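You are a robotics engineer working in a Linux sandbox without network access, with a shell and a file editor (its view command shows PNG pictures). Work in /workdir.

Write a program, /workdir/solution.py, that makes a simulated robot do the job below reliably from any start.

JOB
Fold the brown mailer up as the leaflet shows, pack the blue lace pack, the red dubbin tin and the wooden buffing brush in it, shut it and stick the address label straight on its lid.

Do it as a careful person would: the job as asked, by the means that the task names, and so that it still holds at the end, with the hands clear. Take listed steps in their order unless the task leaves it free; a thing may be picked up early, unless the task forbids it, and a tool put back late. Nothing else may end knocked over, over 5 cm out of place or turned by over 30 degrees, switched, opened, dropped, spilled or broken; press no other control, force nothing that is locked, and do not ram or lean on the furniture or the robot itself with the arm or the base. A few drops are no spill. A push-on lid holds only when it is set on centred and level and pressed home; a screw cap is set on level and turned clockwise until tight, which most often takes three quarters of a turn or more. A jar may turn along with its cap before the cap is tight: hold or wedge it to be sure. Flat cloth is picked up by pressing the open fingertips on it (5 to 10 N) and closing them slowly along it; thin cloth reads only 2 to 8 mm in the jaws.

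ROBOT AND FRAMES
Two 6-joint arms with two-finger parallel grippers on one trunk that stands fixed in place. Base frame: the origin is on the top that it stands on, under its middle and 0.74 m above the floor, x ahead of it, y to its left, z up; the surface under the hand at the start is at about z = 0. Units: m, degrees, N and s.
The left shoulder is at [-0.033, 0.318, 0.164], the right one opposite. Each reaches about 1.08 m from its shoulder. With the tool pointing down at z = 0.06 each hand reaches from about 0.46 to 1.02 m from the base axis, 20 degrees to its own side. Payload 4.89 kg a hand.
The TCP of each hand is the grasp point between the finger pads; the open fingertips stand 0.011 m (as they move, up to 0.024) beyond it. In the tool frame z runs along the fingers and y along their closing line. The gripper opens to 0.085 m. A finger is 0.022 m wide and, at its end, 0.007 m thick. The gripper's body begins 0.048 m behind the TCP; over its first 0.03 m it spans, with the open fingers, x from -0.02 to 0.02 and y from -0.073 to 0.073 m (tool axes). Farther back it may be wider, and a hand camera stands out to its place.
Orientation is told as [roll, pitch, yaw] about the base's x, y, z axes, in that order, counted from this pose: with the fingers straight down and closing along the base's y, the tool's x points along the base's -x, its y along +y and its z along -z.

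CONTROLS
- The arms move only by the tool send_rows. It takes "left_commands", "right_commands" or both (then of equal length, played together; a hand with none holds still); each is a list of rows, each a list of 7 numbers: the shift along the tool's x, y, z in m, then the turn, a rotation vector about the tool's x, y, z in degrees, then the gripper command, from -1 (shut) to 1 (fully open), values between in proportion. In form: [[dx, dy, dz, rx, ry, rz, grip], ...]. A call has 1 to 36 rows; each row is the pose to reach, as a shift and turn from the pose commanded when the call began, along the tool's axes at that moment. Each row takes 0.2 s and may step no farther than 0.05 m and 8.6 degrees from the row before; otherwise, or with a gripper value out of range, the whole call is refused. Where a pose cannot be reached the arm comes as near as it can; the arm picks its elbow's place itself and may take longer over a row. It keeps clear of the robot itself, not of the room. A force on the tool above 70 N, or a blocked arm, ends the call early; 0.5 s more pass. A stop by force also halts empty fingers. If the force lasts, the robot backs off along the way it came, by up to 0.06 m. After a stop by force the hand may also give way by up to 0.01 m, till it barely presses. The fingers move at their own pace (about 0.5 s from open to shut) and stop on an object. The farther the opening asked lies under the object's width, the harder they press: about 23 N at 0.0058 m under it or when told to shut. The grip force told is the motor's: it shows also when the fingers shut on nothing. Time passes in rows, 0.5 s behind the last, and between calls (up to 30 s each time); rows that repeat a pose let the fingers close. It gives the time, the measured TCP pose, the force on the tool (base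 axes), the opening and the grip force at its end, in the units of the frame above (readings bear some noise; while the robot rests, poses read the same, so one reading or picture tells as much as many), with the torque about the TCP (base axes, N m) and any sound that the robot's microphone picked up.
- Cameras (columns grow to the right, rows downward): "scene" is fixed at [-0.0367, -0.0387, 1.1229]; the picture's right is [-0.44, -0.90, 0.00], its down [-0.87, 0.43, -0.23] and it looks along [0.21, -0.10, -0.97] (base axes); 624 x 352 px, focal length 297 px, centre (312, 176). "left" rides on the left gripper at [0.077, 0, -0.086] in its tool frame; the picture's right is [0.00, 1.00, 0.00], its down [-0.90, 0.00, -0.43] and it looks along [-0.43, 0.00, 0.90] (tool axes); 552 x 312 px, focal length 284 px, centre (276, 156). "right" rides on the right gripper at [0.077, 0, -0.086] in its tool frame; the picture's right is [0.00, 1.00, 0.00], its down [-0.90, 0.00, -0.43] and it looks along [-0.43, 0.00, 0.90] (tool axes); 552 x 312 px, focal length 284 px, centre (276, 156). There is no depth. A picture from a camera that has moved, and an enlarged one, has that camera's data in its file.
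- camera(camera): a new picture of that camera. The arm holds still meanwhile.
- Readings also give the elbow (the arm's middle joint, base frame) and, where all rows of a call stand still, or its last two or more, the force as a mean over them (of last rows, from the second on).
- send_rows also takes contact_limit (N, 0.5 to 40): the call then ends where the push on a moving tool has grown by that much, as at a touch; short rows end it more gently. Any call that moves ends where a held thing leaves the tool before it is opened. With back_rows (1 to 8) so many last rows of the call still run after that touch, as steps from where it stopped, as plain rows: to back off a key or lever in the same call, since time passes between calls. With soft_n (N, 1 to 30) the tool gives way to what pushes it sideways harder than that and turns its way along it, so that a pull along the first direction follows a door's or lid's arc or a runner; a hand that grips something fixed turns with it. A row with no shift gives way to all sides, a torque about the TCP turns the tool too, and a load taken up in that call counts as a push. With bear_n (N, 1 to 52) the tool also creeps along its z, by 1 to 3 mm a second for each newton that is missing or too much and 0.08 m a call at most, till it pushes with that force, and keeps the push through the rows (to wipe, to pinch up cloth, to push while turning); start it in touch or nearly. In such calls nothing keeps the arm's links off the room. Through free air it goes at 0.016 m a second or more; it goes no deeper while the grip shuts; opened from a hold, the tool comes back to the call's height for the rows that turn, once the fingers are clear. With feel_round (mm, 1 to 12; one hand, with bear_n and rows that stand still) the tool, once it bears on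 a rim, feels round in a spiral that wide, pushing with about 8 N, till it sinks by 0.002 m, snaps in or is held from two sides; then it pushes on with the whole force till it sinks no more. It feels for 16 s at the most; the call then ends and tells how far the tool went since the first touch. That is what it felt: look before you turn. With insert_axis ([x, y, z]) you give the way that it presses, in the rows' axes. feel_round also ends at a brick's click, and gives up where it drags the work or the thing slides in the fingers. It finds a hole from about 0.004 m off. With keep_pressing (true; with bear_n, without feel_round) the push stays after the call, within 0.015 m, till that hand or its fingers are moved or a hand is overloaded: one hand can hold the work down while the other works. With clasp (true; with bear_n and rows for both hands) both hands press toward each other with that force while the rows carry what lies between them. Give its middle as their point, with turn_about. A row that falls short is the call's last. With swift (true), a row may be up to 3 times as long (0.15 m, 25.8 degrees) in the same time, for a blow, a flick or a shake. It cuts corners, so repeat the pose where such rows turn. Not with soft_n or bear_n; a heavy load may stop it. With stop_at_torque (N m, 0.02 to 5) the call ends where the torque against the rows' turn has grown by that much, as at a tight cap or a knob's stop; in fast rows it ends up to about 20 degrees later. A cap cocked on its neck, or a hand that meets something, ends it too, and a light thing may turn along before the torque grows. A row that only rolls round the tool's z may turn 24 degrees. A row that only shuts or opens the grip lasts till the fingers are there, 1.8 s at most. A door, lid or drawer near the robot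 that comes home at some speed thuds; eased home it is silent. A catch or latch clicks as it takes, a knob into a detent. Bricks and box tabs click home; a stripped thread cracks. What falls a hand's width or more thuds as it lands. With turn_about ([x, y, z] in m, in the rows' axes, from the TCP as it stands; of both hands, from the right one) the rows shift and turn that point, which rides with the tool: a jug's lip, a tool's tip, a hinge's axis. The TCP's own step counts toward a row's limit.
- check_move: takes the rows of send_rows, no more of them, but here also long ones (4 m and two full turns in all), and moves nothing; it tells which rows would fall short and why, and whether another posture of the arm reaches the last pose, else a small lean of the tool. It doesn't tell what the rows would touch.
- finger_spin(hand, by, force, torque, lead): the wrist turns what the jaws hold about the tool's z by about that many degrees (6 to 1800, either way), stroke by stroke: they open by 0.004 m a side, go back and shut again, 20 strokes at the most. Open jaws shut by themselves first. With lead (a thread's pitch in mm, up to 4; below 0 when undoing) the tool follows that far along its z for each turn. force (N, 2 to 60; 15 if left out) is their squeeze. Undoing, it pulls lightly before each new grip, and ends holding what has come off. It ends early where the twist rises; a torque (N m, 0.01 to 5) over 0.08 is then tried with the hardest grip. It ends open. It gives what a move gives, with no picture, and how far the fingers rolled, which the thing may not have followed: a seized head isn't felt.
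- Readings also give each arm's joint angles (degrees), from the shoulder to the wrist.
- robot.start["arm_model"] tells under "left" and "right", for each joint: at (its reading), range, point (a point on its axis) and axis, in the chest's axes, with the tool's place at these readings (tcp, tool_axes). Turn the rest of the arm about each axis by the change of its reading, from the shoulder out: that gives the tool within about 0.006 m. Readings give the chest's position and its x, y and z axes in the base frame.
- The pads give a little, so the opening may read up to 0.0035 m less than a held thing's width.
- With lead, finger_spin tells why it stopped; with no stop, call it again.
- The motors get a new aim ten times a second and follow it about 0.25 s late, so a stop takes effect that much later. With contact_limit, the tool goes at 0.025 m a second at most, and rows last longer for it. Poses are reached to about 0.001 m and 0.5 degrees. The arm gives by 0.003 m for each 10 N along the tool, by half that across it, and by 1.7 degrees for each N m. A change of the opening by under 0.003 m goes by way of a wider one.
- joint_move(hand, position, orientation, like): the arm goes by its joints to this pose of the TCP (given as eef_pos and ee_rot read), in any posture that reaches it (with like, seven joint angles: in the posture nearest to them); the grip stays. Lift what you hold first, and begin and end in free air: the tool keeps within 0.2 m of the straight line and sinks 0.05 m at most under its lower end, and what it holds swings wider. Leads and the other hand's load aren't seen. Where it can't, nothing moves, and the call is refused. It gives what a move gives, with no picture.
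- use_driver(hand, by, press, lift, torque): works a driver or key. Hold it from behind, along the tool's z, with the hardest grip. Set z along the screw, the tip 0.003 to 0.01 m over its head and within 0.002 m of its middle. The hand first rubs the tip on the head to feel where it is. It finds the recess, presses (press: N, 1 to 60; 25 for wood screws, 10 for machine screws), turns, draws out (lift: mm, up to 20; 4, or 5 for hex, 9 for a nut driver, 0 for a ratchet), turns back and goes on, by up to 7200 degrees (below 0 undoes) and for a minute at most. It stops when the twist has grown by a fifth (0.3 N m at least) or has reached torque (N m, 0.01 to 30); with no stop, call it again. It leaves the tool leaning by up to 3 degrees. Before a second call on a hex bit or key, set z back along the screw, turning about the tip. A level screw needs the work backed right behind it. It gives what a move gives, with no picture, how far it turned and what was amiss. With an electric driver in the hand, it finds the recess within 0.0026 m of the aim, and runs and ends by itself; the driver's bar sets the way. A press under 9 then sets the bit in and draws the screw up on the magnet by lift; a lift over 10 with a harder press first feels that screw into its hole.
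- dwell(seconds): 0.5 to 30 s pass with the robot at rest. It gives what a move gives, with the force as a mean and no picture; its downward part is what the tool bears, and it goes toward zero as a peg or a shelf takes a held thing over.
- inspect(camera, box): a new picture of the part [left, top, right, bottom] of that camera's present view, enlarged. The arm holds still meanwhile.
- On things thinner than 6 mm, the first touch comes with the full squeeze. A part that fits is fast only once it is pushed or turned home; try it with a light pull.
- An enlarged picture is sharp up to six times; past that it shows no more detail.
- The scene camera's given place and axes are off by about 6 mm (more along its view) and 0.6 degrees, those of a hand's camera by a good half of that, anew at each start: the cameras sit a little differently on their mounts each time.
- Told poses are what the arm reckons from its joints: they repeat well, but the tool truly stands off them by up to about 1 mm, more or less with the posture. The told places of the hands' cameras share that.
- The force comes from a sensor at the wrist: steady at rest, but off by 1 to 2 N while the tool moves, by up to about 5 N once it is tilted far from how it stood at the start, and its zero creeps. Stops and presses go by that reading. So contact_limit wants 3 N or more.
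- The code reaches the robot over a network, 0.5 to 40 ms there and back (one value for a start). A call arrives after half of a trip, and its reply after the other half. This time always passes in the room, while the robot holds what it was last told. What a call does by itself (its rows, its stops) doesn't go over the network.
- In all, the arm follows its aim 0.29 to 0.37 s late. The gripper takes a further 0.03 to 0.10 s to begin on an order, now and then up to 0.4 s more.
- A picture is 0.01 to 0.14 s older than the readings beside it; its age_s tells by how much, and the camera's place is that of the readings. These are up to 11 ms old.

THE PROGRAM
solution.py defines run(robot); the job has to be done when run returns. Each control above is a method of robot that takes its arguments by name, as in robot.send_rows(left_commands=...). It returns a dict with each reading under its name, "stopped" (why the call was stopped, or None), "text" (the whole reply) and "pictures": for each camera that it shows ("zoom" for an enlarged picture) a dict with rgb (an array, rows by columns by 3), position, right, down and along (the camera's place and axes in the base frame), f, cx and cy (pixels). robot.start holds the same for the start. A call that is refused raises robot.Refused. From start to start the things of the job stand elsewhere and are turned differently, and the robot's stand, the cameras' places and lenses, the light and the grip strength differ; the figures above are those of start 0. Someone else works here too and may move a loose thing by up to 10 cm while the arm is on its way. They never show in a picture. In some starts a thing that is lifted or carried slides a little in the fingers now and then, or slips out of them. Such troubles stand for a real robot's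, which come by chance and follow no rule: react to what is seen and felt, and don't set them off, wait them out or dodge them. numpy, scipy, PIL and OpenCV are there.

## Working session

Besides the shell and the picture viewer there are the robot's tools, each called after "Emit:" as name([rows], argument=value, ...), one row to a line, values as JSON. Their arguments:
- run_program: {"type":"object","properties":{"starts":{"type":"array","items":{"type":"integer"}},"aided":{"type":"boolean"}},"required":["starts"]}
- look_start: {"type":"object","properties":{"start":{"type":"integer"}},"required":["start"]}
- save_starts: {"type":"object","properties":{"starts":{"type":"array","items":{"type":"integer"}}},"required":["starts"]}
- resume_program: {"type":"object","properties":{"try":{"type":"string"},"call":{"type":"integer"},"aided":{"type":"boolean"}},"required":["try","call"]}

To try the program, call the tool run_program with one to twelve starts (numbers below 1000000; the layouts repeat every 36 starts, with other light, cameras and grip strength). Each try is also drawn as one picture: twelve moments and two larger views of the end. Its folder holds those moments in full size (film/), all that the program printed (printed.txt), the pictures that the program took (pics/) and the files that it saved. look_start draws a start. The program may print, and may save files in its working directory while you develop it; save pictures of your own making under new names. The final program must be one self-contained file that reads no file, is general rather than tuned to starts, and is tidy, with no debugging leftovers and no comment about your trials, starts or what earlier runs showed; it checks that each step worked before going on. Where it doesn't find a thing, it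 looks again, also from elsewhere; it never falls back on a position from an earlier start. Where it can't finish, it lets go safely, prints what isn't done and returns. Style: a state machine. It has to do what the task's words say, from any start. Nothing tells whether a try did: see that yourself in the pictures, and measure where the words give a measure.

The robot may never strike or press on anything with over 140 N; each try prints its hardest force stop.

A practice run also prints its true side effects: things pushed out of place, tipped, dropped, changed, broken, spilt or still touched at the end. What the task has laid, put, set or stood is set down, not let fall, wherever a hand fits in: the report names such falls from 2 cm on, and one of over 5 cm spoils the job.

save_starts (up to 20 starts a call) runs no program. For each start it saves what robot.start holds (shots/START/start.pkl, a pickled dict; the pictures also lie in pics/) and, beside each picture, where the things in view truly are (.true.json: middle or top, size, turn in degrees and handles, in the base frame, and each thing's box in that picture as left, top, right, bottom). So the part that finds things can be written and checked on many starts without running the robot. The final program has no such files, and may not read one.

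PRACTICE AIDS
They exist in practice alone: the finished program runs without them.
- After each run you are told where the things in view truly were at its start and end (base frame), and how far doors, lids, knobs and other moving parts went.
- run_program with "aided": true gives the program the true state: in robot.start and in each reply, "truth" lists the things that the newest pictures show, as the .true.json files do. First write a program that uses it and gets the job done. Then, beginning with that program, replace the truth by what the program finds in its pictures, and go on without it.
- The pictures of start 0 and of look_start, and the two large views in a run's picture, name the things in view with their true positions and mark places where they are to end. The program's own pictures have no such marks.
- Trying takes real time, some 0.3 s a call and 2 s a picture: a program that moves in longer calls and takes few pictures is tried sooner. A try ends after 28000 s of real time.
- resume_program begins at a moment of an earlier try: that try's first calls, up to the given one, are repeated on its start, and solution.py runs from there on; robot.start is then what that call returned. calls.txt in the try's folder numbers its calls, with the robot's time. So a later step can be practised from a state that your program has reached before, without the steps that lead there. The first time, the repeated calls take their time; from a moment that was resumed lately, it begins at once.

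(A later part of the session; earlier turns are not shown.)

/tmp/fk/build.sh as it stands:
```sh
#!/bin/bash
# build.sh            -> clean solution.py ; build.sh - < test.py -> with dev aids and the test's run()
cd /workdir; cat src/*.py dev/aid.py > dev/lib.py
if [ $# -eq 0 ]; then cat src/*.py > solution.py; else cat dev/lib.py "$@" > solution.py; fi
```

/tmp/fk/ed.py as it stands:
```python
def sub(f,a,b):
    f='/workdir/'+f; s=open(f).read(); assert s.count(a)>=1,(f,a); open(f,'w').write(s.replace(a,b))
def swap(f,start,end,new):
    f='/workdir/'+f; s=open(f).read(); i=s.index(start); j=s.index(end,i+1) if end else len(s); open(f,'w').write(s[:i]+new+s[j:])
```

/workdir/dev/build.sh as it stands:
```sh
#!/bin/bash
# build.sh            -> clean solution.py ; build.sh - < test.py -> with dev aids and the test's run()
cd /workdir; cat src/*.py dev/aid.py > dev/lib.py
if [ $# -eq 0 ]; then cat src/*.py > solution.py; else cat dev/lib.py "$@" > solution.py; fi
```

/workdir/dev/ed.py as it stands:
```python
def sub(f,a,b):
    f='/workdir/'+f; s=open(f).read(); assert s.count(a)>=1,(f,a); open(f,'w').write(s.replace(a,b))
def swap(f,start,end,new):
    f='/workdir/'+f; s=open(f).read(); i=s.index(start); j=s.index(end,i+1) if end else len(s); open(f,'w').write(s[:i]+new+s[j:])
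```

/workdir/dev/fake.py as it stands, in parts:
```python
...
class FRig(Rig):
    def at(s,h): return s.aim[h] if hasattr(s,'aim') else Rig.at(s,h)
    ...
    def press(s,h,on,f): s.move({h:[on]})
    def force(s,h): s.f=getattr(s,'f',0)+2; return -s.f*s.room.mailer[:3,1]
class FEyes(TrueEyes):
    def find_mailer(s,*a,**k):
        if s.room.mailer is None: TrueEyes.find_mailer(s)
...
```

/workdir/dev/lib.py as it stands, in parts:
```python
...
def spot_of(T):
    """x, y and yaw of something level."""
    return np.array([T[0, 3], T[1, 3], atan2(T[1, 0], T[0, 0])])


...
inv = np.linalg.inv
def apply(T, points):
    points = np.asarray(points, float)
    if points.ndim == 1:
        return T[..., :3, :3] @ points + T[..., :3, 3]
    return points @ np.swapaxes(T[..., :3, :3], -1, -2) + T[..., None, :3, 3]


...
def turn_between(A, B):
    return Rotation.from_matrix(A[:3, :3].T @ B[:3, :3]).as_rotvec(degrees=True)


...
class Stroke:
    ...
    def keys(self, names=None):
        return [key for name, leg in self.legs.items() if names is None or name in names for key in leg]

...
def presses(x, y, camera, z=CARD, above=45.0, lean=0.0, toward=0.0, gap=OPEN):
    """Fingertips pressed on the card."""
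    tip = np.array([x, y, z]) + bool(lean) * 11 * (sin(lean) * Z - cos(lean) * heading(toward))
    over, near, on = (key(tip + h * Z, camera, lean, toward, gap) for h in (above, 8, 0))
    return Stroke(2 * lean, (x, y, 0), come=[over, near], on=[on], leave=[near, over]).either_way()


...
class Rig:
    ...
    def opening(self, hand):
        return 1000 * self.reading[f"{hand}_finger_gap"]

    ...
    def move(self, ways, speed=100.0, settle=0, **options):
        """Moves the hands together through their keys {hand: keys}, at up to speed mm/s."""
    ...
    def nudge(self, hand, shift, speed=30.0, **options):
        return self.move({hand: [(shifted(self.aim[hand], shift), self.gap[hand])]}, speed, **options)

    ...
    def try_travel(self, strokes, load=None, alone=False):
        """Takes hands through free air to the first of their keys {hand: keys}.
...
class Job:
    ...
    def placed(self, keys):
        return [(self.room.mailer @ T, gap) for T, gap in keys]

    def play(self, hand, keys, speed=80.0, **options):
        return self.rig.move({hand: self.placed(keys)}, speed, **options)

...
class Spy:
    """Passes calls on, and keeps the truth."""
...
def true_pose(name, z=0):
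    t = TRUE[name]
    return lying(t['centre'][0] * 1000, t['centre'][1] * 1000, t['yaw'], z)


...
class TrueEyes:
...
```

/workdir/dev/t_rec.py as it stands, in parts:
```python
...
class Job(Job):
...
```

Emit:
run_program(starts=[10,6,9,23,19,1,2], aided=true)

```text
start 10: the program ran to its end; ended at 177 s after 59 calls; force stops 0; side effects: kit box is still touched; kit box front is still touched; kit box right front ear is still touched; kit box left front ear is still touched; picture: runs/078_start10/film.png
truly, at the start (base frame, m): brown mailer middle [0.13, -0.205, 0.002], turned -122.0 degrees; blue lace pack middle [0.414, -0.576, 0.018], turned 102.0 degrees; brown mailer inside top [0.134, -0.208, 0.003], turned -122.0 degrees; red dubbin tin middle [0.326, -0.595, 0.018], turned 98.0 degrees; wooden buffing brush middle [0.24, -0.625, 0.019], turned 109.0 degrees; address label middle [0.097, 0.149, 0.075], turned -82.0 degrees; brown mailer tuck flap middle [0.373, -0.355, 0.002], turned to -0.0 degrees (shut 90.0, open 0.0); goods board middle [0.327, -0.6, 0.005], turned 106.0 degrees; brown mailer right lid wing middle [0.231, -0.41, 0.002], turned to 0.0 degrees (shut 90.0, open 0.0); mailer leaflet middle [0.549, -0.173, 0.133], turned -96.0 degrees; brown mailer lid middle [0.295, -0.307, 0.002], turned to -0.0 degrees (shut 90.0, open 0.0); brown mailer left inner wall middle [0.248, -0.014, 0.002], turned to 0.0 degrees (shut 90.0, open 0.0); brown mailer left wall top middle [0.227, -0.049, 0.002], turned to 0.0 degrees (shut 90.0, open 0.0); brown mailer left back ear middle [0.278, -0.148, 0.002], turned to 0.0 degrees (shut 90.0, open 0.0); brown mailer left lid wing middle [0.358, -0.204, 0.002], turned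 to 0.0 degrees (shut 90.0, open 0.0); brown mailer left outer wall middle [0.205, -0.085, 0.002], turned to -0.0 degrees (shut 90.0, open 0.0)
truly, at the end (base frame, m): brown mailer middle [0.04, -0.172, 0.002], turned -75.0 degrees; blue lace pack middle [0.414, -0.576, 0.018], turned 102.0 degrees; brown mailer inside top [0.044, -0.171, 0.003], turned -75.0 degrees; red dubbin tin middle [0.326, -0.595, 0.018], turned 98.0 degrees; wooden buffing brush middle [0.24, -0.625, 0.019], turned 109.0 degrees; address label middle [0.097, 0.149, 0.075], turned -82.0 degrees; brown mailer front wall middle [0.005, -0.182, 0.033], turned to 125.1 degrees (shut 90.0, open 0.0); brown mailer left front ear middle [-0.033, -0.061, 0.035], turned to -11.3 degrees (shut 90.0, open 0.0); brown mailer back wall middle [0.135, -0.147, 0.002], turned to 0.0 degrees (shut 90.0, open 0.0); brown mailer right outer wall middle [0.077, -0.309, 0.002], turned to 0.0 degrees (shut 90.0, open 0.0); brown mailer right back ear middle [0.166, -0.27, 0.002], turned to 0.2 degrees (shut 90.0, open 0.0); brown mailer right front ear middle [0.023, -0.302, 0.041], turned to -36.5 degrees (shut 90.0, open 0.0); brown mailer left outer wall middle [0.004, -0.035, 0.002], turned to 0.1 degrees (shut 90.0, open 0.0); brown mailer left back ear middle [0.101, -0.025, 0.002], turned to 0.2 degrees (shut 90.0, open 0.0); brown mailer lid middle [0.227, -0.122, 0.002], turned to -0.0 degrees (shut 90.0, open 0.0); brown mailer right lid wing middle [0.258, -0.239, 0.002], turned to 0.2 degrees (shut 90.0, open 0.0)
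truly, parts that move: brown mailer tuck flap turns from 90 (shut) to 0 (open) degrees: -0 at the start, -0 to 0.2 on the way, 0.2 at the end; brown mailer right lid wing turns from 90 (shut) to 0 (open) degrees: 0 at the start, 0 to 0.2 on the way, 0.2 at the end; brown mailer lid turns from 90 (shut) to 0 (open) degrees: -0 at the start, -0 to -0 on the way, -0 at the end; brown mailer left inner wall turns from 90 (shut) to 0 (open) degrees: 0 at the start, 0 to 0.1 on the way, 0.1 at the end; brown mailer left wall top turns from 90 (shut) to 0 (open) degrees: 0 at the start, -0.1 to 0 on the way, -0 at the end; brown mailer left back ear turns from 90 (shut) to 0 (open) degrees: 0 at the start, 0 to 0.2 on the way, 0.2 at the end; brown mailer left lid wing turns from 90 (shut) to 0 (open) degrees: 0 at the start, 0 to 0.3 on the way, 0.3 at the end; brown mailer left outer wall turns from 90 (shut) to 0 (open) degrees: -0 at the start, -0 to 0.1 on the way, 0.1 at the end
PUSH right [-225.    54.5] plan 24.0 [139.  82.] got 25.0 [127.  72.] from [ 130. -205. -122.]
  off [ 4. 10.  1.] runslide [-13. -62.   0.] [ -9. -52.   1.]
  off [ -7. -18.  -2.] runPUSH left [ 88. 280.] plan 24.0 [-54. -57.] got 22.0 [ -9. -70.] from [  17. -201.  -96.]
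slide [ 6. 19.  0.] [ 4. 19.  0.]

FAIL #56 the arm stopped: row 1 (row 1: the arm would meet the other arm; short by 0.015 m and 0.0 degrees) front_wall/move/send/go_on/move/send/go_on

start 6: the program ran to its end; ended at 42 s after 11 calls; force stops 0; side effects: kit box left inner is still touched; picture: runs/078_start6/film.png
truly, at the start (base frame, m): brown mailer middle [0.169, -0.24, 0.002], turned 131.0 degrees; blue lace pack middle [0.146, -0.641, 0.018], turned 149.0 degrees; brown mailer inside top [0.166, -0.243, 0.003], turned 131.0 degrees; red dubbin tin middle [0.101, -0.719, 0.018], turned 145.0 degrees; wooden buffing brush middle [0.064, -0.801, 0.019], turned 156.0 degrees; address label middle [0.116, 0.056, 0.075], turned -78.0 degrees; mailer leaflet middle [0.58, -0.274, 0.133], turned -94.0 degrees; brown mailer front wall middle [0.243, -0.177, 0.002], turned to 0.0 degrees (shut 90.0, open 0.0); goods board middle [0.105, -0.721, 0.005], turned 153.0 degrees; brown mailer left front ear middle [0.324, -0.274, 0.002], turned to -0.0 degrees (shut 90.0, open 0.0); label feeder middle [0.152, 0.063, 0.038], turned -78.0 degrees; brown mailer right front ear middle [0.16, -0.081, 0.002], turned to -0.0 degrees (shut 90.0, open 0.0)
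truly, at the end (base frame, m): brown mailer middle [0.169, -0.24, 0.002], turned 131.0 degrees; brown mailer inside top [0.166, -0.243, 0.003], turned 131.0 degrees; address label middle [0.116, 0.056, 0.075], turned -78.0 degrees; brown mailer left inner wall middle [0.315, -0.411, 0.002], turned to 0.3 degrees (shut 90.0, open 0.0); brown mailer left wall top middle [0.288, -0.38, 0.002], turned to -0.2 degrees (shut 90.0, open 0.0); brown mailer left outer wall middle [0.261, -0.348, 0.002], turned to -0.0 degrees (shut 90.0, open 0.0); brown mailer left front ear middle [0.324, -0.274, 0.002], turned to -0.0 degrees (shut 90.0, open 0.0); brown mailer left back ear middle [0.178, -0.399, 0.002], turned to -0.0 degrees (shut 90.0, open 0.0); brown mailer front wall middle [0.243, -0.177, 0.002], turned to 0.0 degrees (shut 90.0, open 0.0); brown mailer back wall middle [0.095, -0.303, 0.002], turned to -0.0 degrees (shut 90.0, open 0.0); mailer leaflet middle [0.58, -0.274, 0.133], turned -94.0 degrees; brown mailer lid middle [0.022, -0.366, 0.002], turned to 0.0 degrees (shut 90.0, open 0.0); brown mailer right front ear middle [0.16, -0.081, 0.002], turned to 0.0 degrees (shut 90.0, open 0.0); brown mailer right back ear middle [0.014, -0.206, 0.002], turned to 0.0 degrees (shut 90.0, open 0.0); brown mailer right outer wall middle [0.077, -0.132, 0.002], turned to -0.0 degrees (shut 90.0, open 0.0); brown mailer tuck flap middle [-0.048, -0.426, 0.002], turned to -0.0 degrees (shut 90.0, open 0.0)
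truly, parts that move: brown mailer front wall turns from 90 (shut) to 0 (open) degrees: 0 at the start, 0 to 0 on the way, 0 at the end; brown mailer left front ear turns from 90 (shut) to 0 (open) degrees: -0 at the start, -0 to -0 on the way, -0 at the end; brown mailer right front ear turns from 90 (shut) to 0 (open) degrees: -0 at the start, -0 to -0 on the way, 0 at the end; brown mailer left inner wall turns from 90 (shut) to 0 (open) degrees: 0 at the start, 0 to 0.3 on the way, 0.3 at the end; brown mailer left wall top turns from 90 (shut) to 0 (open) degrees: 0 at the start, -0.2 to 0 on the way, -0.2 at the end; brown mailer left outer wall turns from 90 (shut) to 0 (open) degrees: -0 at the start, -0 to -0 on the way, -0 at the end; brown mailer left back ear turns from 90 (shut) to 0 (open) degrees: 0 at the start, 0 to 0 on the way, -0 at the end; brown mailer back wall turns from 90 (shut) to 0 (open) degrees: -0 at the start, -0 to -0 on the way, -0 at the end

FAIL #8 the fingers do not bear where they should drag/drag/take_hold/press

start 9: the program ran to its end; ended at 78 s after 37 calls; force stops 0; side effects: none; picture: runs/078_start9/film.png
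truly, at the start (base frame, m): brown mailer middle [0.118, 0.269, 0.002], turned -2.0 degrees; blue lace pack middle [0.144, 0.687, 0.018], turned -61.0 degrees; brown mailer inside top [0.118, 0.273, 0.003], turned -2.0 degrees; red dubbin tin middle [0.223, 0.731, 0.018], turned -65.0 degrees; wooden buffing brush middle [0.296, 0.784, 0.019], turned -54.0 degrees; address label middle [0.167, -0.042, 0.075], turned 96.0 degrees; goods board middle [0.22, 0.736, 0.005], turned -57.0 degrees; brown mailer right front ear middle [0.24, 0.169, 0.002], turned to -0.0 degrees (shut 90.0, open 0.0); brown mailer right inner wall middle [0.342, 0.261, 0.002], turned to 0.0 degrees (shut 90.0, open 0.0); brown mailer right wall top middle [0.301, 0.262, 0.002], turned to 0.0 degrees (shut 90.0, open 0.0); label feeder middle [0.13, -0.046, 0.038], turned 96.0 degrees; brown mailer right outer wall middle [0.259, 0.264, 0.002], turned to -0.0 degrees (shut 90.0, open 0.0)
truly, at the end (base frame, m): brown mailer middle [0.295, 0.258, 0.002], turned 7.0 degrees; brown mailer inside top [0.294, 0.262, 0.003], turned 7.0 degrees; red dubbin tin middle [0.223, 0.731, 0.018], turned -65.0 degrees; wooden buffing brush middle [0.296, 0.784, 0.019], turned -54.0 degrees; address label middle [0.167, -0.042, 0.075], turned 96.0 degrees; brown mailer front wall middle [0.302, 0.196, 0.04], turned to 84.4 degrees (shut 90.0, open 0.0); brown mailer back wall middle [0.283, 0.355, 0.002], turned to -0.0 degrees (shut 90.0, open 0.0); brown mailer right outer wall middle [0.436, 0.276, 0.001], turned to -0.1 degrees (shut 90.0, open 0.0); brown mailer right back ear middle [0.409, 0.369, 0.002], turned to 0.1 degrees (shut 90.0, open 0.0); brown mailer right front ear middle [0.428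, 0.206, 0.038], turned to -11.9 degrees (shut 90.0, open 0.0); brown mailer left front ear middle [0.178, 0.175, 0.038], turned to -11.9 degrees (shut 90.0, open 0.0); brown mailer right wall top middle [0.477, 0.281, 0.001], turned to -0.0 degrees (shut 90.0, open 0.0); brown mailer lid middle [0.271, 0.45, 0.002], turned to -0.0 degrees (shut 90.0, open 0.0); brown mailer right lid wing middle [0.391, 0.465, 0.002], turned to 0.1 degrees (shut 90.0, open 0.0); brown mailer right inner wall middle [0.518, 0.286, 0.001], turned to -0.0 degrees (shut 90.0, open 0.0); brown mailer left back ear middle [0.157, 0.338, 0.002], turned to 0.0 degrees (shut 90.0, open 0.0)
truly, parts that move: brown mailer right front ear turns from 90 (shut) to 0 (open) degrees: -0 at the start, -27.9 to -0 on the way, -11.9 at the end; brown mailer right inner wall turns from 90 (shut) to 0 (open) degrees: 0 at the start, 0 to 0 on the way, -0 at the end; brown mailer right wall top turns from 90 (shut) to 0 (open) degrees: 0 at the start, 0 to 0 on the way, -0 at the end; brown mailer right outer wall turns from 90 (shut) to 0 (open) degrees: -0 at the start, -0.5 to -0 on the way, -0.1 at the end; brown mailer tuck flap turns from 90 (shut) to 0 (open) degrees: -0 at the start, -0 to -0 on the way, -0 at the end; brown mailer right lid wing turns from 90 (shut) to 0 (open) degrees: 0 at the start, 0 to 0.1 on the way, 0.1 at the end; brown mailer left inner wall turns from 90 (shut) to 0 (open) degrees: 0 at the start, 0 to 0.6 on the way, 0.1 at the end; brown mailer left wall top turns from 90 (shut) to 0 (open) degrees: 0 at the start, -0.5 to 0 on the way, -0.1 at the end
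  off [-18.  33.   8.] runslide [181. -34.  -0.] [163.  -0.   8.]
  off [-5. 14.  2.] runslide [ 18. -22.   0.] [13. -8.  2.]
 #37 t78 front wall @[295 258   7] fw=84 lfe=-12 rfe=-12

start 23: the program ran to its end; ended at 47 s after 17 calls; force stops 1, the hardest at 70 N; side effects: none; picture: runs/078_start23/film.png
truly, at the start (base frame, m): brown mailer middle [0.07, -0.22, 0.002], turned -87.0 degrees; blue lace pack middle [0.324, -0.642, 0.018], turned -27.0 degrees; brown mailer inside top [0.074, -0.22, 0.003], turned -87.0 degrees; red dubbin tin middle [0.364, -0.561, 0.018], turned -31.0 degrees; wooden buffing brush middle [0.395, -0.476, 0.019], turned -20.0 degrees; address label middle [0.133, 0.189, 0.075], turned -122.0 degrees; mailer leaflet middle [0.549, -0.17, 0.133], turned -83.0 degrees; brown mailer tuck flap middle [0.356, -0.205, 0.002], turned to -0.0 degrees (shut 90.0, open 0.0); brown mailer left lid wing middle [0.257, -0.089, 0.002], turned to 0.0 degrees (shut 90.0, open 0.0); brown mailer lid middle [0.263, -0.21, 0.002], turned to -0.0 degrees (shut 90.0, open 0.0); goods board middle [0.359, -0.559, 0.005], turned -23.0 degrees; brown mailer left back ear middle [0.16, -0.089, 0.002], turned to 0.0 degrees (shut 90.0, open 0.0); label feeder middle [0.164, 0.169, 0.038], turned -122.0 degrees
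truly, at the end (base frame, m): brown mailer middle [0.023, -0.19, 0.002], turned -82.0 degrees; blue lace pack middle [0.324, -0.642, 0.018], turned -27.0 degrees; brown mailer inside top [0.027, -0.189, 0.003], turned -82.0 degrees; red dubbin tin middle [0.364, -0.561, 0.018], turned -31.0 degrees; wooden buffing brush middle [0.395, -0.476, 0.019], turned -20.0 degrees; address label middle [0.133, 0.189, 0.075], turned -122.0 degrees; brown mailer tuck flap middle [0.306, -0.148, 0.002], turned to 0.1 degrees (shut 90.0, open 0.0); brown mailer right lid wing middle [0.232, -0.281, 0.002], turned to 0.3 degrees (shut 90.0, open 0.0); brown mailer lid middle [0.214, -0.161, 0.002], turned to -0.0 degrees (shut 90.0, open 0.0); brown mailer back wall middle [0.12, -0.175, 0.002], turned to 0.0 degrees (shut 90.0, open 0.0); brown mailer left lid wing middle [0.196, -0.042, 0.002], turned to 0.2 degrees (shut 90.0, open 0.0); mailer leaflet middle [0.549, -0.17, 0.133], turned -83.0 degrees; brown mailer right outer wall middle [0.044, -0.33, 0.002], turned to 0.0 degrees (shut 90.0, open 0.0); brown mailer left back ear middle [0.099, -0.051, 0.002], turned to 0.2 degrees (shut 90.0, open 0.0); goods board middle [0.359, -0.559, 0.005], turned -23.0 degrees; brown mailer left outer wall middle [0.002, -0.049, 0.002], turned to 0.0 degrees (shut 90.0, open 0.0)
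truly, parts that move: brown mailer tuck flap turns from 90 (shut) to 0 (open) degrees: -0 at the start, -0 to 0.2 on the way, 0.1 at the end; brown mailer left lid wing turns from 90 (shut) to 0 (open) degrees: 0 at the start, 0 to 0.2 on the way, 0.2 at the end; brown mailer lid turns from 90 (shut) to 0 (open) degrees: -0 at the start, -0 to -0 on the way, -0 at the end; brown mailer left back ear turns from 90 (shut) to 0 (open) degrees: 0 at the start, 0 to 0.2 on the way, 0.2 at the end; brown mailer back wall turns from 90 (shut) to 0 (open) degrees: -0 at the start, -0 to -0 on the way, 0 at the end; brown mailer right outer wall turns from 90 (shut) to 0 (open) degrees: -0 at the start, -0 to -0 on the way, 0 at the end; brown mailer left outer wall turns from 90 (shut) to 0 (open) degrees: -0 at the start, -0 to -0 on the way, 0 at the end; brown mailer left wall top turns from 90 (shut) to 0 (open) degrees: 0 at the start, 0 to 0 on the way, 0 at the end
  off [15. 12.  2.] runslide [-43. -58.   0.] [-28. -46.   2.]

FAIL #14 the arm stopped: stopped in row 5 (right hand): the force on the tool passed its limit at 70 N (the readings are from after the stop); the commanded pose is now the measured one drag/drag/move/send/go_on

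start 19: the program ran to its end; ended at 282 s after 129 calls; force stops 0; side effects: kit box is still touched; kit box front is still touched; picture: runs/078_start19/film.png
truly, at the start (base frame, m): brown mailer middle [-0.002, -0.199, 0.002], turned -108.0 degrees; blue lace pack middle [0.161, -0.599, 0.018], turned -95.0 degrees; brown mailer inside top [0.002, -0.2, 0.003], turned -108.0 degrees; red dubbin tin middle [0.251, -0.606, 0.018], turned -99.0 degrees; wooden buffing brush middle [0.341, -0.603, 0.019], turned -88.0 degrees; address label middle [0.065, 0.129, 0.075], turned -69.0 degrees; mailer leaflet middle [0.505, -0.258, 0.133], turned -86.0 degrees; goods board middle [0.251, -0.601, 0.005], turned -91.0 degrees; brown mailer left lid wing middle [0.219, -0.144, 0.002], turned to 0.0 degrees (shut 90.0, open 0.0); brown mailer lid middle [0.182, -0.259, 0.002], turned to -0.0 degrees (shut 90.0, open 0.0); brown mailer left back ear middle [0.129, -0.108, 0.002], turned to 0.0 degrees (shut 90.0, open 0.0)
truly, at the end (base frame, m): brown mailer middle [0.033, -0.167, 0.002], turned -61.0 degrees; brown mailer inside top [0.036, -0.165, 0.003], turned -61.0 degrees; wooden buffing brush middle [0.341, -0.603, 0.019], turned -88.0 degrees; address label middle [0.065, 0.129, 0.075], turned -69.0 degrees; brown mailer front wall middle [-0.052, -0.214, 0.006], turned to 6.2 degrees (shut 90.0, open 0.0); brown mailer back wall middle [0.118, -0.121, 0.002], turned to 0.0 degrees (shut 90.0, open 0.0); brown mailer left front ear middle [-0.112, -0.102, 0.006], turned to 0.1 degrees (shut 90.0, open 0.0); brown mailer right outer wall middle [0.101, -0.292, 0.002], turned to 0.0 degrees (shut 90.0, open 0.0); brown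 mailer right back ear middle [0.178, -0.232, 0.002], turned to 0.2 degrees (shut 90.0, open 0.0); brown mailer right wall top middle [0.121, -0.329, 0.002], turned to 0.0 degrees (shut 90.0, open 0.0); brown mailer right front ear middle [0.009, -0.324, 0.006], turned to 0.1 degrees (shut 90.0, open 0.0); brown mailer lid middle [0.203, -0.075, 0.002], turned to -0.0 degrees (shut 90.0, open 0.0); brown mailer left outer wall middle [-0.035, -0.043, 0.002], turned to 0.1 degrees (shut 90.0, open 0.0); brown mailer right lid wing middle [0.26, -0.181, 0.002], turned to 0.2 degrees (shut 90.0, open 0.0); brown mailer right inner wall middle [0.14, -0.365, 0.002], turned to 0.0 degrees (shut 90.0, open 0.0); brown mailer left back ear middle [0.057, -0.01, 0.002], turned to 0.2 degrees (shut 90.0, open 0.0)
truly, parts that move: brown mailer left lid wing turns from 90 (shut) to 0 (open) degrees: 0 at the start, 0 to 0.2 on the way, 0.2 at the end; brown mailer lid turns from 90 (shut) to 0 (open) degrees: -0 at the start, -0 to -0 on the way, -0 at the end; brown mailer left back ear turns from 90 (shut) to 0 (open) degrees: 0 at the start, 0 to 0.2 on the way, 0.2 at the end; brown mailer right lid wing turns from 90 (shut) to 0 (open) degrees: 0 at the start, 0 to 0.3 on the way, 0.2 at the end; brown mailer back wall turns from 90 (shut) to 0 (open) degrees: -0 at the start, -0 to -0 on the way, 0 at the end; brown mailer right back ear turns from 90 (shut) to 0 (open) degrees: 0 at the start, 0 to 0.2 on the way, 0.2 at the end; brown mailer left outer wall turns from 90 (shut) to 0 (open) degrees: -0 at the start, -0 to 0.1 on the way, 0.1 at the end; brown mailer right outer wall turns from 90 (shut) to 0 (open) degrees: -0 at the start, -0 to -0 on the way, 0 at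 the end
  off [-18. -12.  -3.] runslide [58. 82. -0.] [39. 70. -3.]
  off [19.  5.  3.] runslide [-56. -22.  -0.] [-37. -16.   3.]
  off [-10.  -3.  -2.] runslide [51. 38. -0.] [40. 34. -2.]
  off [-8.  4. -1.] runslide [ 26. -12.  -0.] [18. -8. -1.]
slide [-7. 19. -0.] [-5. 18. -0.]
  off [-4. -0.  0.] runPUSH right [-225.    54.5] plan 12.0 [139.  82.] got 12.0 [142.  63.] from [  74. -283. -111.]
  off [11.  5.  2.] runslide [-36. -26.  -0.] [-25. -21.   2.]
  off [ -7. -19.  -2.] runPUSH left [ 88. 280.] plan 24.0 [-54. -57.] got 22.0 [ -5. -71.] from [  25. -260.  -97.]
  off [-4. -9.  0.] runPUSH left [152. 176.] plan 12.0 [-141.  -25.] got 12.0 [-97. -40.] from [  25. -233.  -75.]
  off [10.  0.  2.] runslide [-53.  27.  -0.] [-43.  28.   2.]
slide [-10. -17.  -0.] [ -6. -14.  -0.]

FAIL #126 the arm stopped: row 1 (row 1: the arm would meet the robot's body; short by 0.002 m and 6.0 degrees) front_wall/move/send/go_on/move/send/go_on

start 1: the program ran to its end; ended at 84 s after 31 calls; force stops 0; side effects: none; picture: runs/078_start1/film.png
truly, at the start (base frame, m): brown mailer middle [0.246, 0.246, 0.002], turned 89.0 degrees; blue lace pack middle [0.102, 0.734, 0.018], turned -110.0 degrees; brown mailer inside top [0.242, 0.246, 0.003], turned 89.0 degrees; red dubbin tin middle [0.187, 0.704, 0.018], turned -114.0 degrees; wooden buffing brush middle [0.275, 0.684, 0.019], turned -103.0 degrees; address label middle [0.214, -0.086, 0.075], turned 124.0 degrees; brown mailer left front ear middle [0.34, 0.118, 0.002], turned to -0.0 degrees (shut 90.0, open 0.0); brown mailer left inner wall middle [0.242, 0.021, 0.002], turned to 0.0 degrees (shut 90.0, open 0.0); goods board middle [0.188, 0.709, 0.005], turned -106.0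 degrees; brown mailer left wall top middle [0.243, 0.062, 0.002], turned to 0.0 degrees (shut 90.0, open 0.0); brown mailer left outer wall middle [0.244, 0.104, 0.002], turned to -0.0 degrees (shut 90.0, open 0.0); brown mailer front wall middle [0.344, 0.244, 0.002], turned to 0.0 degrees (shut 90.0, open 0.0); label feeder middle [0.184, -0.106, 0.038], turned 124.0 degrees; brown mailer left back ear middle [0.148, 0.121, 0.002], turned to 0.0 degrees (shut 90.0, open 0.0); brown mailer right front ear middle [0.345, 0.371, 0.002], turned to -0.0 degrees (shut 90.0, open 0.0); brown mailer right inner wall middle [0.25, 0.471, 0.002], turned to 0.0 degrees (shut 90.0, open 0.0)
truly, at the end (base frame, m): brown mailer middle [0.293, 0.286, 0.002], turned 115.0 degrees; blue lace pack middle [0.102, 0.734, 0.018], turned -110.0 degrees; brown mailer inside top [0.289, 0.284, 0.003], turned 115.0 degrees; wooden buffing brush middle [0.275, 0.684, 0.019], turned -103.0 degrees; address label middle [0.214, -0.086, 0.075], turned 124.0 degrees; brown mailer back wall middle [0.205, 0.244, 0.002], turned to 0.0 degrees (shut 90.0, open 0.0); brown mailer front wall middle [0.35, 0.313, 0.04], turned to 84.3 degrees (shut 90.0, open 0.0); brown mailer left outer wall middle [0.354, 0.158, 0.002], turned to 0.0 degrees (shut 90.0, open 0.0); brown mailer left back ear middle [0.261, 0.13, 0.002], turned to 0.0 degrees (shut 90.0, open 0.0); brown mailer left front ear middle [0.408, 0.201, 0.038], turned to -10.6 degrees (shut 90.0, open 0.0); brown mailer right front ear middle [0.3, 0.429, 0.038], turned to -10.6 degrees (shut 90.0, open 0.0); brown mailer left wall top middle [0.372, 0.12, 0.002], turned to -0.0 degrees (shut 90.0, open 0.0); brown mailer lid middle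 [0.118, 0.203, 0.002], turned to -0.0 degrees (shut 90.0, open 0.0); brown mailer left inner wall middle [0.39, 0.083, 0.002], turned to 0.0 degrees (shut 90.0, open 0.0); brown mailer right back ear middle [0.152, 0.359, 0.002], turned to 0.0 degrees (shut 90.0, open 0.0); brown mailer right outer wall middle [0.232, 0.414, 0.002], turned to 0.0 degrees (shut 90.0, open 0.0)
truly, parts that move: brown mailer left front ear turns from 90 (shut) to 0 (open) degrees: -0 at the start, -26.1 to -0 on the way, -10.6 at the end; brown mailer left inner wall turns from 90 (shut) to 0 (open) degrees: 0 at the start, 0 to 0 on the way, 0 at the end; brown mailer left wall top turns from 90 (shut) to 0 (open) degrees: 0 at the start, 0 to 0 on the way, -0 at the end; brown mailer left outer wall turns from 90 (shut) to 0 (open) degrees: -0 at the start, -0 to -0 on the way, 0 at the end; brown mailer front wall turns from 90 (shut) to 0 (open) degrees: 0 at the start, 0 to 146.2 on the way, 84.3 at the end; brown mailer left back ear turns from 90 (shut) to 0 (open) degrees: 0 at the start, 0 to 0 on the way, 0 at the end; brown mailer right front ear turns from 90 (shut) to 0 (open) degrees: -0 at the start, -26.1 to -0 on the way, -10.6 at the end; brown mailer right inner wall turns from 90 (shut) to 0 (open) degrees: 0 at the start, 0 to 0 on the way, 0 at the end
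  off [-5.  2.  0.] runPUSH right [-225.    54.5] plan 24.0 [139.  82.] got 24.0 [138.  69.] from [246. 246.  89.]
 #31 t84 front wall @[293 286 115] fw=84 lfe=-11 rfe=-11

start 2: the program ran to its end; ended at 74 s after 32 calls; force stops 0; side effects: none; picture: runs/078_start2/film.png
truly, at the start (base frame, m): brown mailer middle [0.262, 0.283, 0.002], turned 99.0 degrees; brown mailer inside top [0.258, 0.283, 0.003], turned 99.0 degrees; red dubbin tin middle [0.103, 0.708, 0.018], turned -82.0 degrees; wooden buffing brush middle [0.188, 0.738, 0.019], turned -71.0 degrees; address label middle [0.191, -0.104, 0.075], turned 98.0 degrees; brown mailer left inner wall middle [0.298, 0.061, 0.002], turned to 0.0 degrees (shut 90.0, open 0.0); brown mailer left wall top middle [0.291, 0.102, 0.002], turned to 0.0 degrees (shut 90.0, open 0.0); brown mailer left front ear middle [0.377, 0.174, 0.002], turned to -0.0 degrees (shut 90.0, open 0.0); brown mailer left outer wall middle [0.285, 0.143, 0.002], turned to -0.0 degrees (shut 90.0, open 0.0); goods board middle [0.102, 0.713, 0.005], turned -74.0 degrees; brown mailer left back ear middle [0.187, 0.143, 0.002], turned to 0.0 degrees (shut 90.0, open 0.0); label feeder middle [0.154, -0.109, 0.038], turned 98.0 degrees; brown mailer front wall middle [0.358, 0.299, 0.002], turned to 0.0 degrees (shut 90.0, open 0.0); brown mailer right inner wall middle [0.227, 0.506, 0.002], turned to 0.0 degrees (shut 90.0, open 0.0); brown mailer left lid wing middle [0.091, 0.134, 0.002], turned to 0.0 degrees (shut 90.0, open 0.0); brown mailer back wall middle [0.166, 0.268, 0.002], turned to -0.0 degrees (shut 90.0, open 0.0)
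truly, at the end (base frame, m): brown mailer middle [0.285, 0.261, 0.002], turned 101.0 degrees; blue lace pack middle [0.015, 0.688, 0.018], turned -78.0 degrees; brown mailer inside top [0.281, 0.261, 0.003], turned 101.0 degrees; red dubbin tin middle [0.103, 0.708, 0.018], turned -82.0 degrees; address label middle [0.191, -0.104, 0.075], turned 98.0 degrees; brown mailer back wall middle [0.189, 0.242, 0.002], turned to 0.0 degrees (shut 90.0, open 0.0); brown mailer front wall middle [0.346, 0.274, 0.04], turned to 84.2 degrees (shut 90.0, open 0.0); brown mailer left back ear middle [0.215, 0.119, 0.002], turned to 0.0 degrees (shut 90.0, open 0.0); brown mailer left outer wall middle [0.312, 0.122, 0.002], turned to 0.0 degrees (shut 90.0, open 0.0); brown mailer right front ear middle [0.327, 0.398, 0.038], turned to -11.5 degrees (shut 90.0, open 0.0); brown mailer left front ear middle [0.376, 0.151, 0.038], turned to -11.5 degrees (shut 90.0, open 0.0); brown mailer left wall top middle [0.32, 0.081, 0.002], turned to -0.2 degrees (shut 90.0, open 0.0); brown mailer lid middle [0.095, 0.224, 0.002], turned to -0.0 degrees (shut 90.0, open 0.0); brown mailer left lid wing middle [0.119, 0.105, 0.002], turned to 0.1 degrees (shut 90.0, open 0.0); brown mailer left inner wall middle [0.328, 0.041, 0.002], turned to 0.1 degrees (shut 90.0, open 0.0); brown mailer right outer wall middle [0.257, 0.401, 0.002], turned to 0.0 degrees (shut 90.0, open 0.0)
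truly, parts that move: brown mailer left inner wall turns from 90 (shut) to 0 (open) degrees: 0 at the start, 0 to 0.3 on the way, 0.1 at the end; brown mailer left wall top turns from 90 (shut) to 0 (open) degrees: 0 at the start, -0.3 to 0 on the way, -0.2 at the end; brown mailer left front ear turns from 90 (shut) to 0 (open) degrees: -0 at the start, -27.9 to -0 on the way, -11.5 at the end; brown mailer left outer wall turns from 90 (shut) to 0 (open) degrees: -0 at the start, -0 to -0 on the way, 0 at the end; brown mailer left back ear turns from 90 (shut) to 0 (open) degrees: 0 at the start, 0 to 0 on the way, 0 at the end; brown mailer front wall turns from 90 (shut) to 0 (open) degrees: 0 at the start, 0 to 147 on the way, 84.2 at the end; brown mailer right inner wall turns from 90 (shut) to 0 (open) degrees: 0 at the start, 0 to 0 on the way, 0 at the end; brown mailer left lid wing turns from 90 (shut) to 0 (open) degrees: 0 at the start, 0 to 0.1 on the way, 0.1 at the end
  off [19. 12.  1.] runslide [-46. -33.   0.] [-27. -21.   1.]
 #32 t74 front wall @[285 261 101] fw=84 lfe=-12 rfe=-12
```

```bash
cd /workdir; cat /tmp/ps.txt | cut -c1-200; cut -c1-330 runs/078_start23/calls.txt; cut -c1-330 runs/078_start6/calls.txt; tail -n +6 /tmp/survey.txt
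```

```text
USER       PID %CPU %MEM    VSZ   RSS TTY      STAT START   TIME COMMAND
1 27.6 s send_rows
2 31.9 s send_rows
3 31.9 s camera
4 33.4 s send_rows
5 34.9 s send_rows
6 37.0 s send_rows
7 38.2 s send_rows
8 38.2 s camera
9 38.3 s camera
10 42.6 s send_rows
11 42.6 s camera
12 44.1 s send_rows
13 45.3 s send_rows
14 46.8 s send_rows
15 46.8 s camera
16 46.8 s camera
17 46.8 s camera
1 32.0 s send_rows
2 36.4 s send_rows
3 36.4 s camera
4 37.8 s send_rows
5 39.2 s send_rows
6 40.2 s send_rows
7 41.2 s send_rows
8 42.2 s send_rows
9 42.2 s camera
10 42.3 s camera
11 42.3 s camera
5: r_295,389,71 r@229,365,47 r_329,365,47 FRr205 l>329,465,167 LIr213 FAIL there is no room for the hands plan/plan_step sim 109 cpu 40
7: r_350,261,77 r@324,276,65 FRr293 r>284,136,-43 LIl24 r>304,136,-55 BAl90 SIr192 r>324,136,-115 SIl192 PAl0 PAl0 PAl0 l>324,116,-91 WIl0 WIr0 SHl40 LAl110 SMl0 sim 470 cpu 191
8: r_242,240,-171 r_282,100,-171 FRl201 LIr146 r>262,180,-171 BAr62 l>282,160,-123 SIl193 r>262,80,-51 SIr192 r>262,80,-99 PAl0 PAl0 PAl56 WIl0 r>282,80,-3 WIl0 SHr0 LAr64 SMl0 sim 516 cpu 170
11: l_263,-243,114 r_323,-223,114 FRl197 r>283,-123,-126 LIr24 BAr90 l>323,-143,-138 SIl192 r>323,-143,-66 SIr192 PAr0 FAIL the arms find no clear way pack/travel/travel sim 247 cpu 31
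12: r@194,412,86 r_274,432,86 r@182,382,50 r_342,362,50 FRr213 r>322,202,-10 LIl349 l>302,202,-58 BAl97 SIr231 r>322,182,-118 SIl192 PAl0 PAl0 PAl0 l>302,202,-94 WIl2 r>302,202,-34 WIr0 SHl40 LAl64 SMl0 sim 487 cpu 131
```

View /workdir/runs/078_start23/film.png

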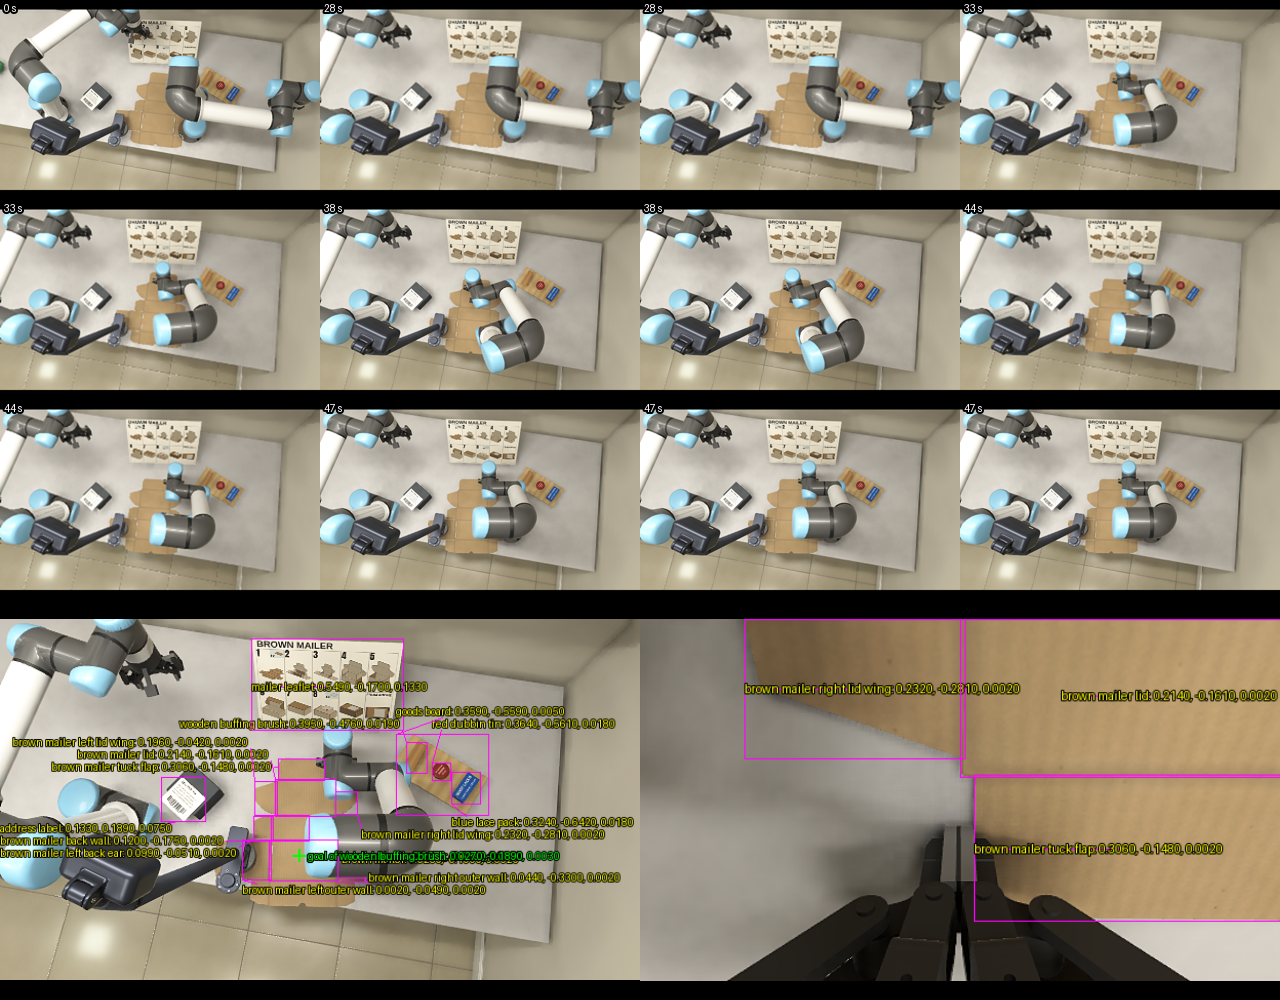

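```bash
cd /workdir/dev; pkill -f fake.py; cat > t_push.py <<'E'
class Eyes(Eyes):
    def survey(s): TrueEyes.find_mailer(s)
def run(robot):
    j=Job(Spy(robot)); j.survey(); rig=j.rig; room=j.room
    def trial(hand,x,y,cam,F,bear,moves,speed):
        TrueEyes.find_mailer(j.eyes)
        for s in presses(x,y,cam,gap=0.0):
            if rig.try_travel({hand:j.placed(s.keys())}): break
        else: print('no way'); return
        j.play(hand,s.legs['come']); f0=rig.force(hand)
        on=j.placed(s.legs['on'])[0]
        if bear: rig.move({hand:[on]},30,settle=4,bear_n=F)
        else: rig.press(hand,on,F)
        print(hand,x,y,cam,F,bear,'aim z',(rig.aim[hand][2,3]-on[0][2,3]).round(1),'at z',(rig.at(hand)[2,3]-on[0][2,3]).round(1),rig.force(hand)-f0)
        if bear: print(rig.reading['text'][:0], [(k,v) for k,v in rig.reading.items() if 'bear' in k or 'crept' in k or 'push' in k])
        for m in moves:
            a=true_pose('brown mailer'); t=apply(rig.at(hand),(0,0,24))
            rig.nudge(hand,np.array([*m,0.]),speed,**({'bear_n':F} if bear else {}))
            b=true_pose('brown mailer')
            print('  ',m,'tip',(apply(rig.at(hand),(0,0,24))-t).round(),'card',(apply(b,(x,y,0))-apply(a,(x,y,0)))[:2].round(),spot_of(inv(a)@b)[2].round(),'F',(rig.force(hand)-f0).round(),'tilt',turn_between(rig.aim[hand],rig.at(hand)).round(),'g%.0f'%rig.opening(hand))
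        rig.nudge(hand,40*Z,100); print('  resync',(rig.at(hand)-rig.aim[hand])[:3,3]); rig.aim[hand]=rig.at(hand)
    sq=[(0,40),(-40,0),(0,-40),(40,0)]
    trial('left',220,0,0,24,0,sq,90)
    trial('left',220,0,0,10,1,sq,50)
    trial('left',220,0,0,20,1,sq,50)
    trial('left',220,0,90,10,1,sq,50)
    trial('right',220,0,0,24,0,sq,90)
    trial('right',220,0,0,10,1,sq,50)
    trial('right',220,0,0,5,1,sq,50)
    trial('right',0,-95,90,10,1,sq,50)
E
./build.sh dev/t_layouts.py dev/t_rec.py dev/t_push.py
```

```text
(no output)
```

Emit:
run_program(starts=[9], aided=true)

```text
start 9: the program crashed; ended at 15 s after 8 calls; force stops 1, the hardest at 70 N; side effects: kit box right inner is still touched; picture: runs/079_start9/film.png
truly, at the start (base frame, m): brown mailer middle [0.118, 0.269, 0.002], turned -2.0 degrees; blue lace pack middle [0.144, 0.687, 0.018], turned -61.0 degrees; brown mailer inside top [0.118, 0.273, 0.003], turned -2.0 degrees; red dubbin tin middle [0.223, 0.731, 0.018], turned -65.0 degrees; wooden buffing brush middle [0.296, 0.784, 0.019], turned -54.0 degrees; address label middle [0.167, -0.042, 0.075], turned 96.0 degrees; goods board middle [0.22, 0.736, 0.005], turned -57.0 degrees; brown mailer right front ear middle [0.24, 0.169, 0.002], turned to -0.0 degrees (shut 90.0, open 0.0); brown mailer right inner wall middle [0.342, 0.261, 0.002], turned to 0.0 degrees (shut 90.0, open 0.0); brown mailer right wall top middle [0.301, 0.262, 0.002], turned to 0.0 degrees (shut 90.0, open 0.0); label feeder middle [0.13, -0.046, 0.038], turned 96.0 degrees; brown mailer right outer wall middle [0.259, 0.264, 0.002], turned to -0.0 degrees (shut 90.0, open 0.0)
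truly, at the end (base frame, m): brown mailer middle [0.108, 0.264, 0.002], turned -3.0 degrees; brown mailer inside top [0.108, 0.268, 0.003], turned -3.0 degrees; red dubbin tin middle [0.221, 0.736, 0.018], turned -67.0 degrees; wooden buffing brush middle [0.295, 0.786, 0.019], turned -56.0 degrees; address label middle [0.167, -0.042, 0.075], turned 96.0 degrees; brown mailer right inner wall middle [0.332, 0.253, 0.002], turned to 0.9 degrees (shut 90.0, open 0.0); brown mailer right wall top middle [0.291, 0.255, 0.002], turned to -0.9 degrees (shut 90.0, open 0.0); brown mailer right outer wall middle [0.249, 0.257, 0.002], turned to 0.1 degrees (shut 90.0, open 0.0); brown mailer right back ear middle [0.239, 0.354, 0.002], turned to 0.0 degrees (shut 90.0, open 0.0); brown mailer right front ear middle [0.229, 0.162, 0.002], turned to 0.0 degrees (shut 90.0, open 0.0); brown mailer back wall middle [0.112, 0.362, 0.002], turned to 0.0 degrees (shut 90.0, open 0.0); brown mailer front wall middle [0.103, 0.167, 0.002], turned to 0.0 degrees (shut 90.0, open 0.0); brown mailer lid middle [0.117, 0.457, 0.002], turned to 0.0 degrees (shut 90.0, open 0.0); brown mailer tuck flap middle [0.122, 0.55, 0.002], turned to -0.0 degrees (shut 90.0, open 0.0); brown mailer left back ear middle [-0.014, 0.367, 0.002], turned to 0.1 degrees (shut 90.0, open 0.0); brown mailer left front ear middle [-0.024, 0.175, 0.002], turned to 0.0 degrees (shut 90.0, open 0.0)
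truly, parts that move: brown mailer right front ear turns from 90 (shut) to 0 (open) degrees: -0 at the start, -0 to -0 on the way, 0 at the end; brown mailer right inner wall turns from 90 (shut) to 0 (open) degrees: 0 at the start, 0 to 0.9 on the way, 0.9 at the end; brown mailer right wall top turns from 90 (shut) to 0 (open) degrees: 0 at the start, -0.9 to 0 on the way, -0.9 at the end; brown mailer right outer wall turns from 90 (shut) to 0 (open) degrees: -0 at the start, -0 to 0.1 on the way, 0.1 at the end; brown mailer right back ear turns from 90 (shut) to 0 (open) degrees: 0 at the start, 0 to 0 on the way, 0 at the end; brown mailer right lid wing turns from 90 (shut) to 0 (open) degrees: 0 at the start, 0 to 0 on the way, 0 at the end; brown mailer back wall turns from 90 (shut) to 0 (open) degrees: -0 at the start, -0 to -0 on the way, 0 at the end; brown mailer front wall turns from 90 (shut) to 0 (open) degrees: 0 at the start, 0 to 0.1 on the way, 0 at the end
left 220 0 0 24 0 aim z -7.2 at z -0.4 [-6.3  1.7 22.3]
   (0, 40) tip [ 1. 37.  0.] card [ 3. 29.] 3.0 F [-2. -8. 22.] tilt [ 1. -0. -0.] g0
   (-40, 0) tip [-35.   3.   0.] card [-28.  -1.] -1.0 F [ 9.  1. 19.] tilt [-0. -1. -0.] g0
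   (0, -40) tip [ -4. -38.   0.] card [ -2. -34.] -3.0 F [-2. 10. 23.] tilt [-1. -0. -0.] g0
Traceback (most recent call last):
  File "solution.py", line 1853, in run
    trial('left',220,0,0,24,0,sq,90)
    ~~~~~^^^^^^^^^^^^^^^^^^^^^^^^^^^
  File "solution.py", line 1848, in trial
    rig.nudge(hand,np.array([*m,0.]),speed,**({'bear_n':F} if bear else {}))
    ~~~~~~~~~^^^^^^^^^^^^^^^^^^^^^^^^^^^^^^^^^^^^^^^^^^^^^^^^^^^^^^^^^^^^^^^
  File "solution.py", line 1240, in nudge
    return self.move({hand: [(shifted(self.aim[hand], shift), self.gap[hand])]}, speed, **options)
           ~~~~~~~~~^^^^^^^^^^^^^^^^^^^^^^^^^^^^^^^^^^^^^^^^^^^^^^^^^^^^^^^^^^^^^^^^^^^^^^^^^^^^^^
  File "solution.py", line 1237, in move
    return self.send({hand: keys[1:] + keys[-1:] * settle for hand, keys in rows.items()}, **options)
           ~~~~~~~~~^^^^^^^^^^^^^^^^^^^^^^^^^^^^^^^^^^^^^^^^^^^^^^^^^^^^^^^^^^^^^^^^^^^^^^^^^^^^^^^^^
  File "solution.py", line 1196, in send
    return self.go_on(stopped, rows, count, options)
           ~~~~~~~~~~^^^^^^^^^^^^^^^^^^^^^^^^^^^^^^^
  File "solution.py", line 1209, in go_on
    raise Trouble(f"the arm stopped: {stopped}")
<run_path>.Trouble: the arm stopped: stopped in row 3 (left hand): the force on the tool passed its limit at 70 N (the readings are from after the stop); the commanded pose is now the measured one
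```

```bash
cd /workdir/dev; python - <<'E'
from ed import *
swap('dev/t_push.py',"    sq=",None,'''    sq=[(40,0),(0,-30),(-40,0),(0,30)]
    for a in (('left',220,0,0,10,1,sq,50),('left',220,0,0,10,0,sq,50),('left',220,0,0,6,0,sq,50),('left',220,0,90,10,0,sq,50),('right',220,0,0,10,0,sq,50),('right',220,0,0,10,1,sq,50),('right',220,0,0,5,1,sq,50),('right',0,-95,90,10,0,sq,50)):
        try: trial(*a)
        except Trouble as e: print(e); rig.nudge(a[0],40*Z)
''')
E
./build.sh dev/t_layouts.py dev/t_rec.py dev/t_push.py
```

```text
(no output)
```

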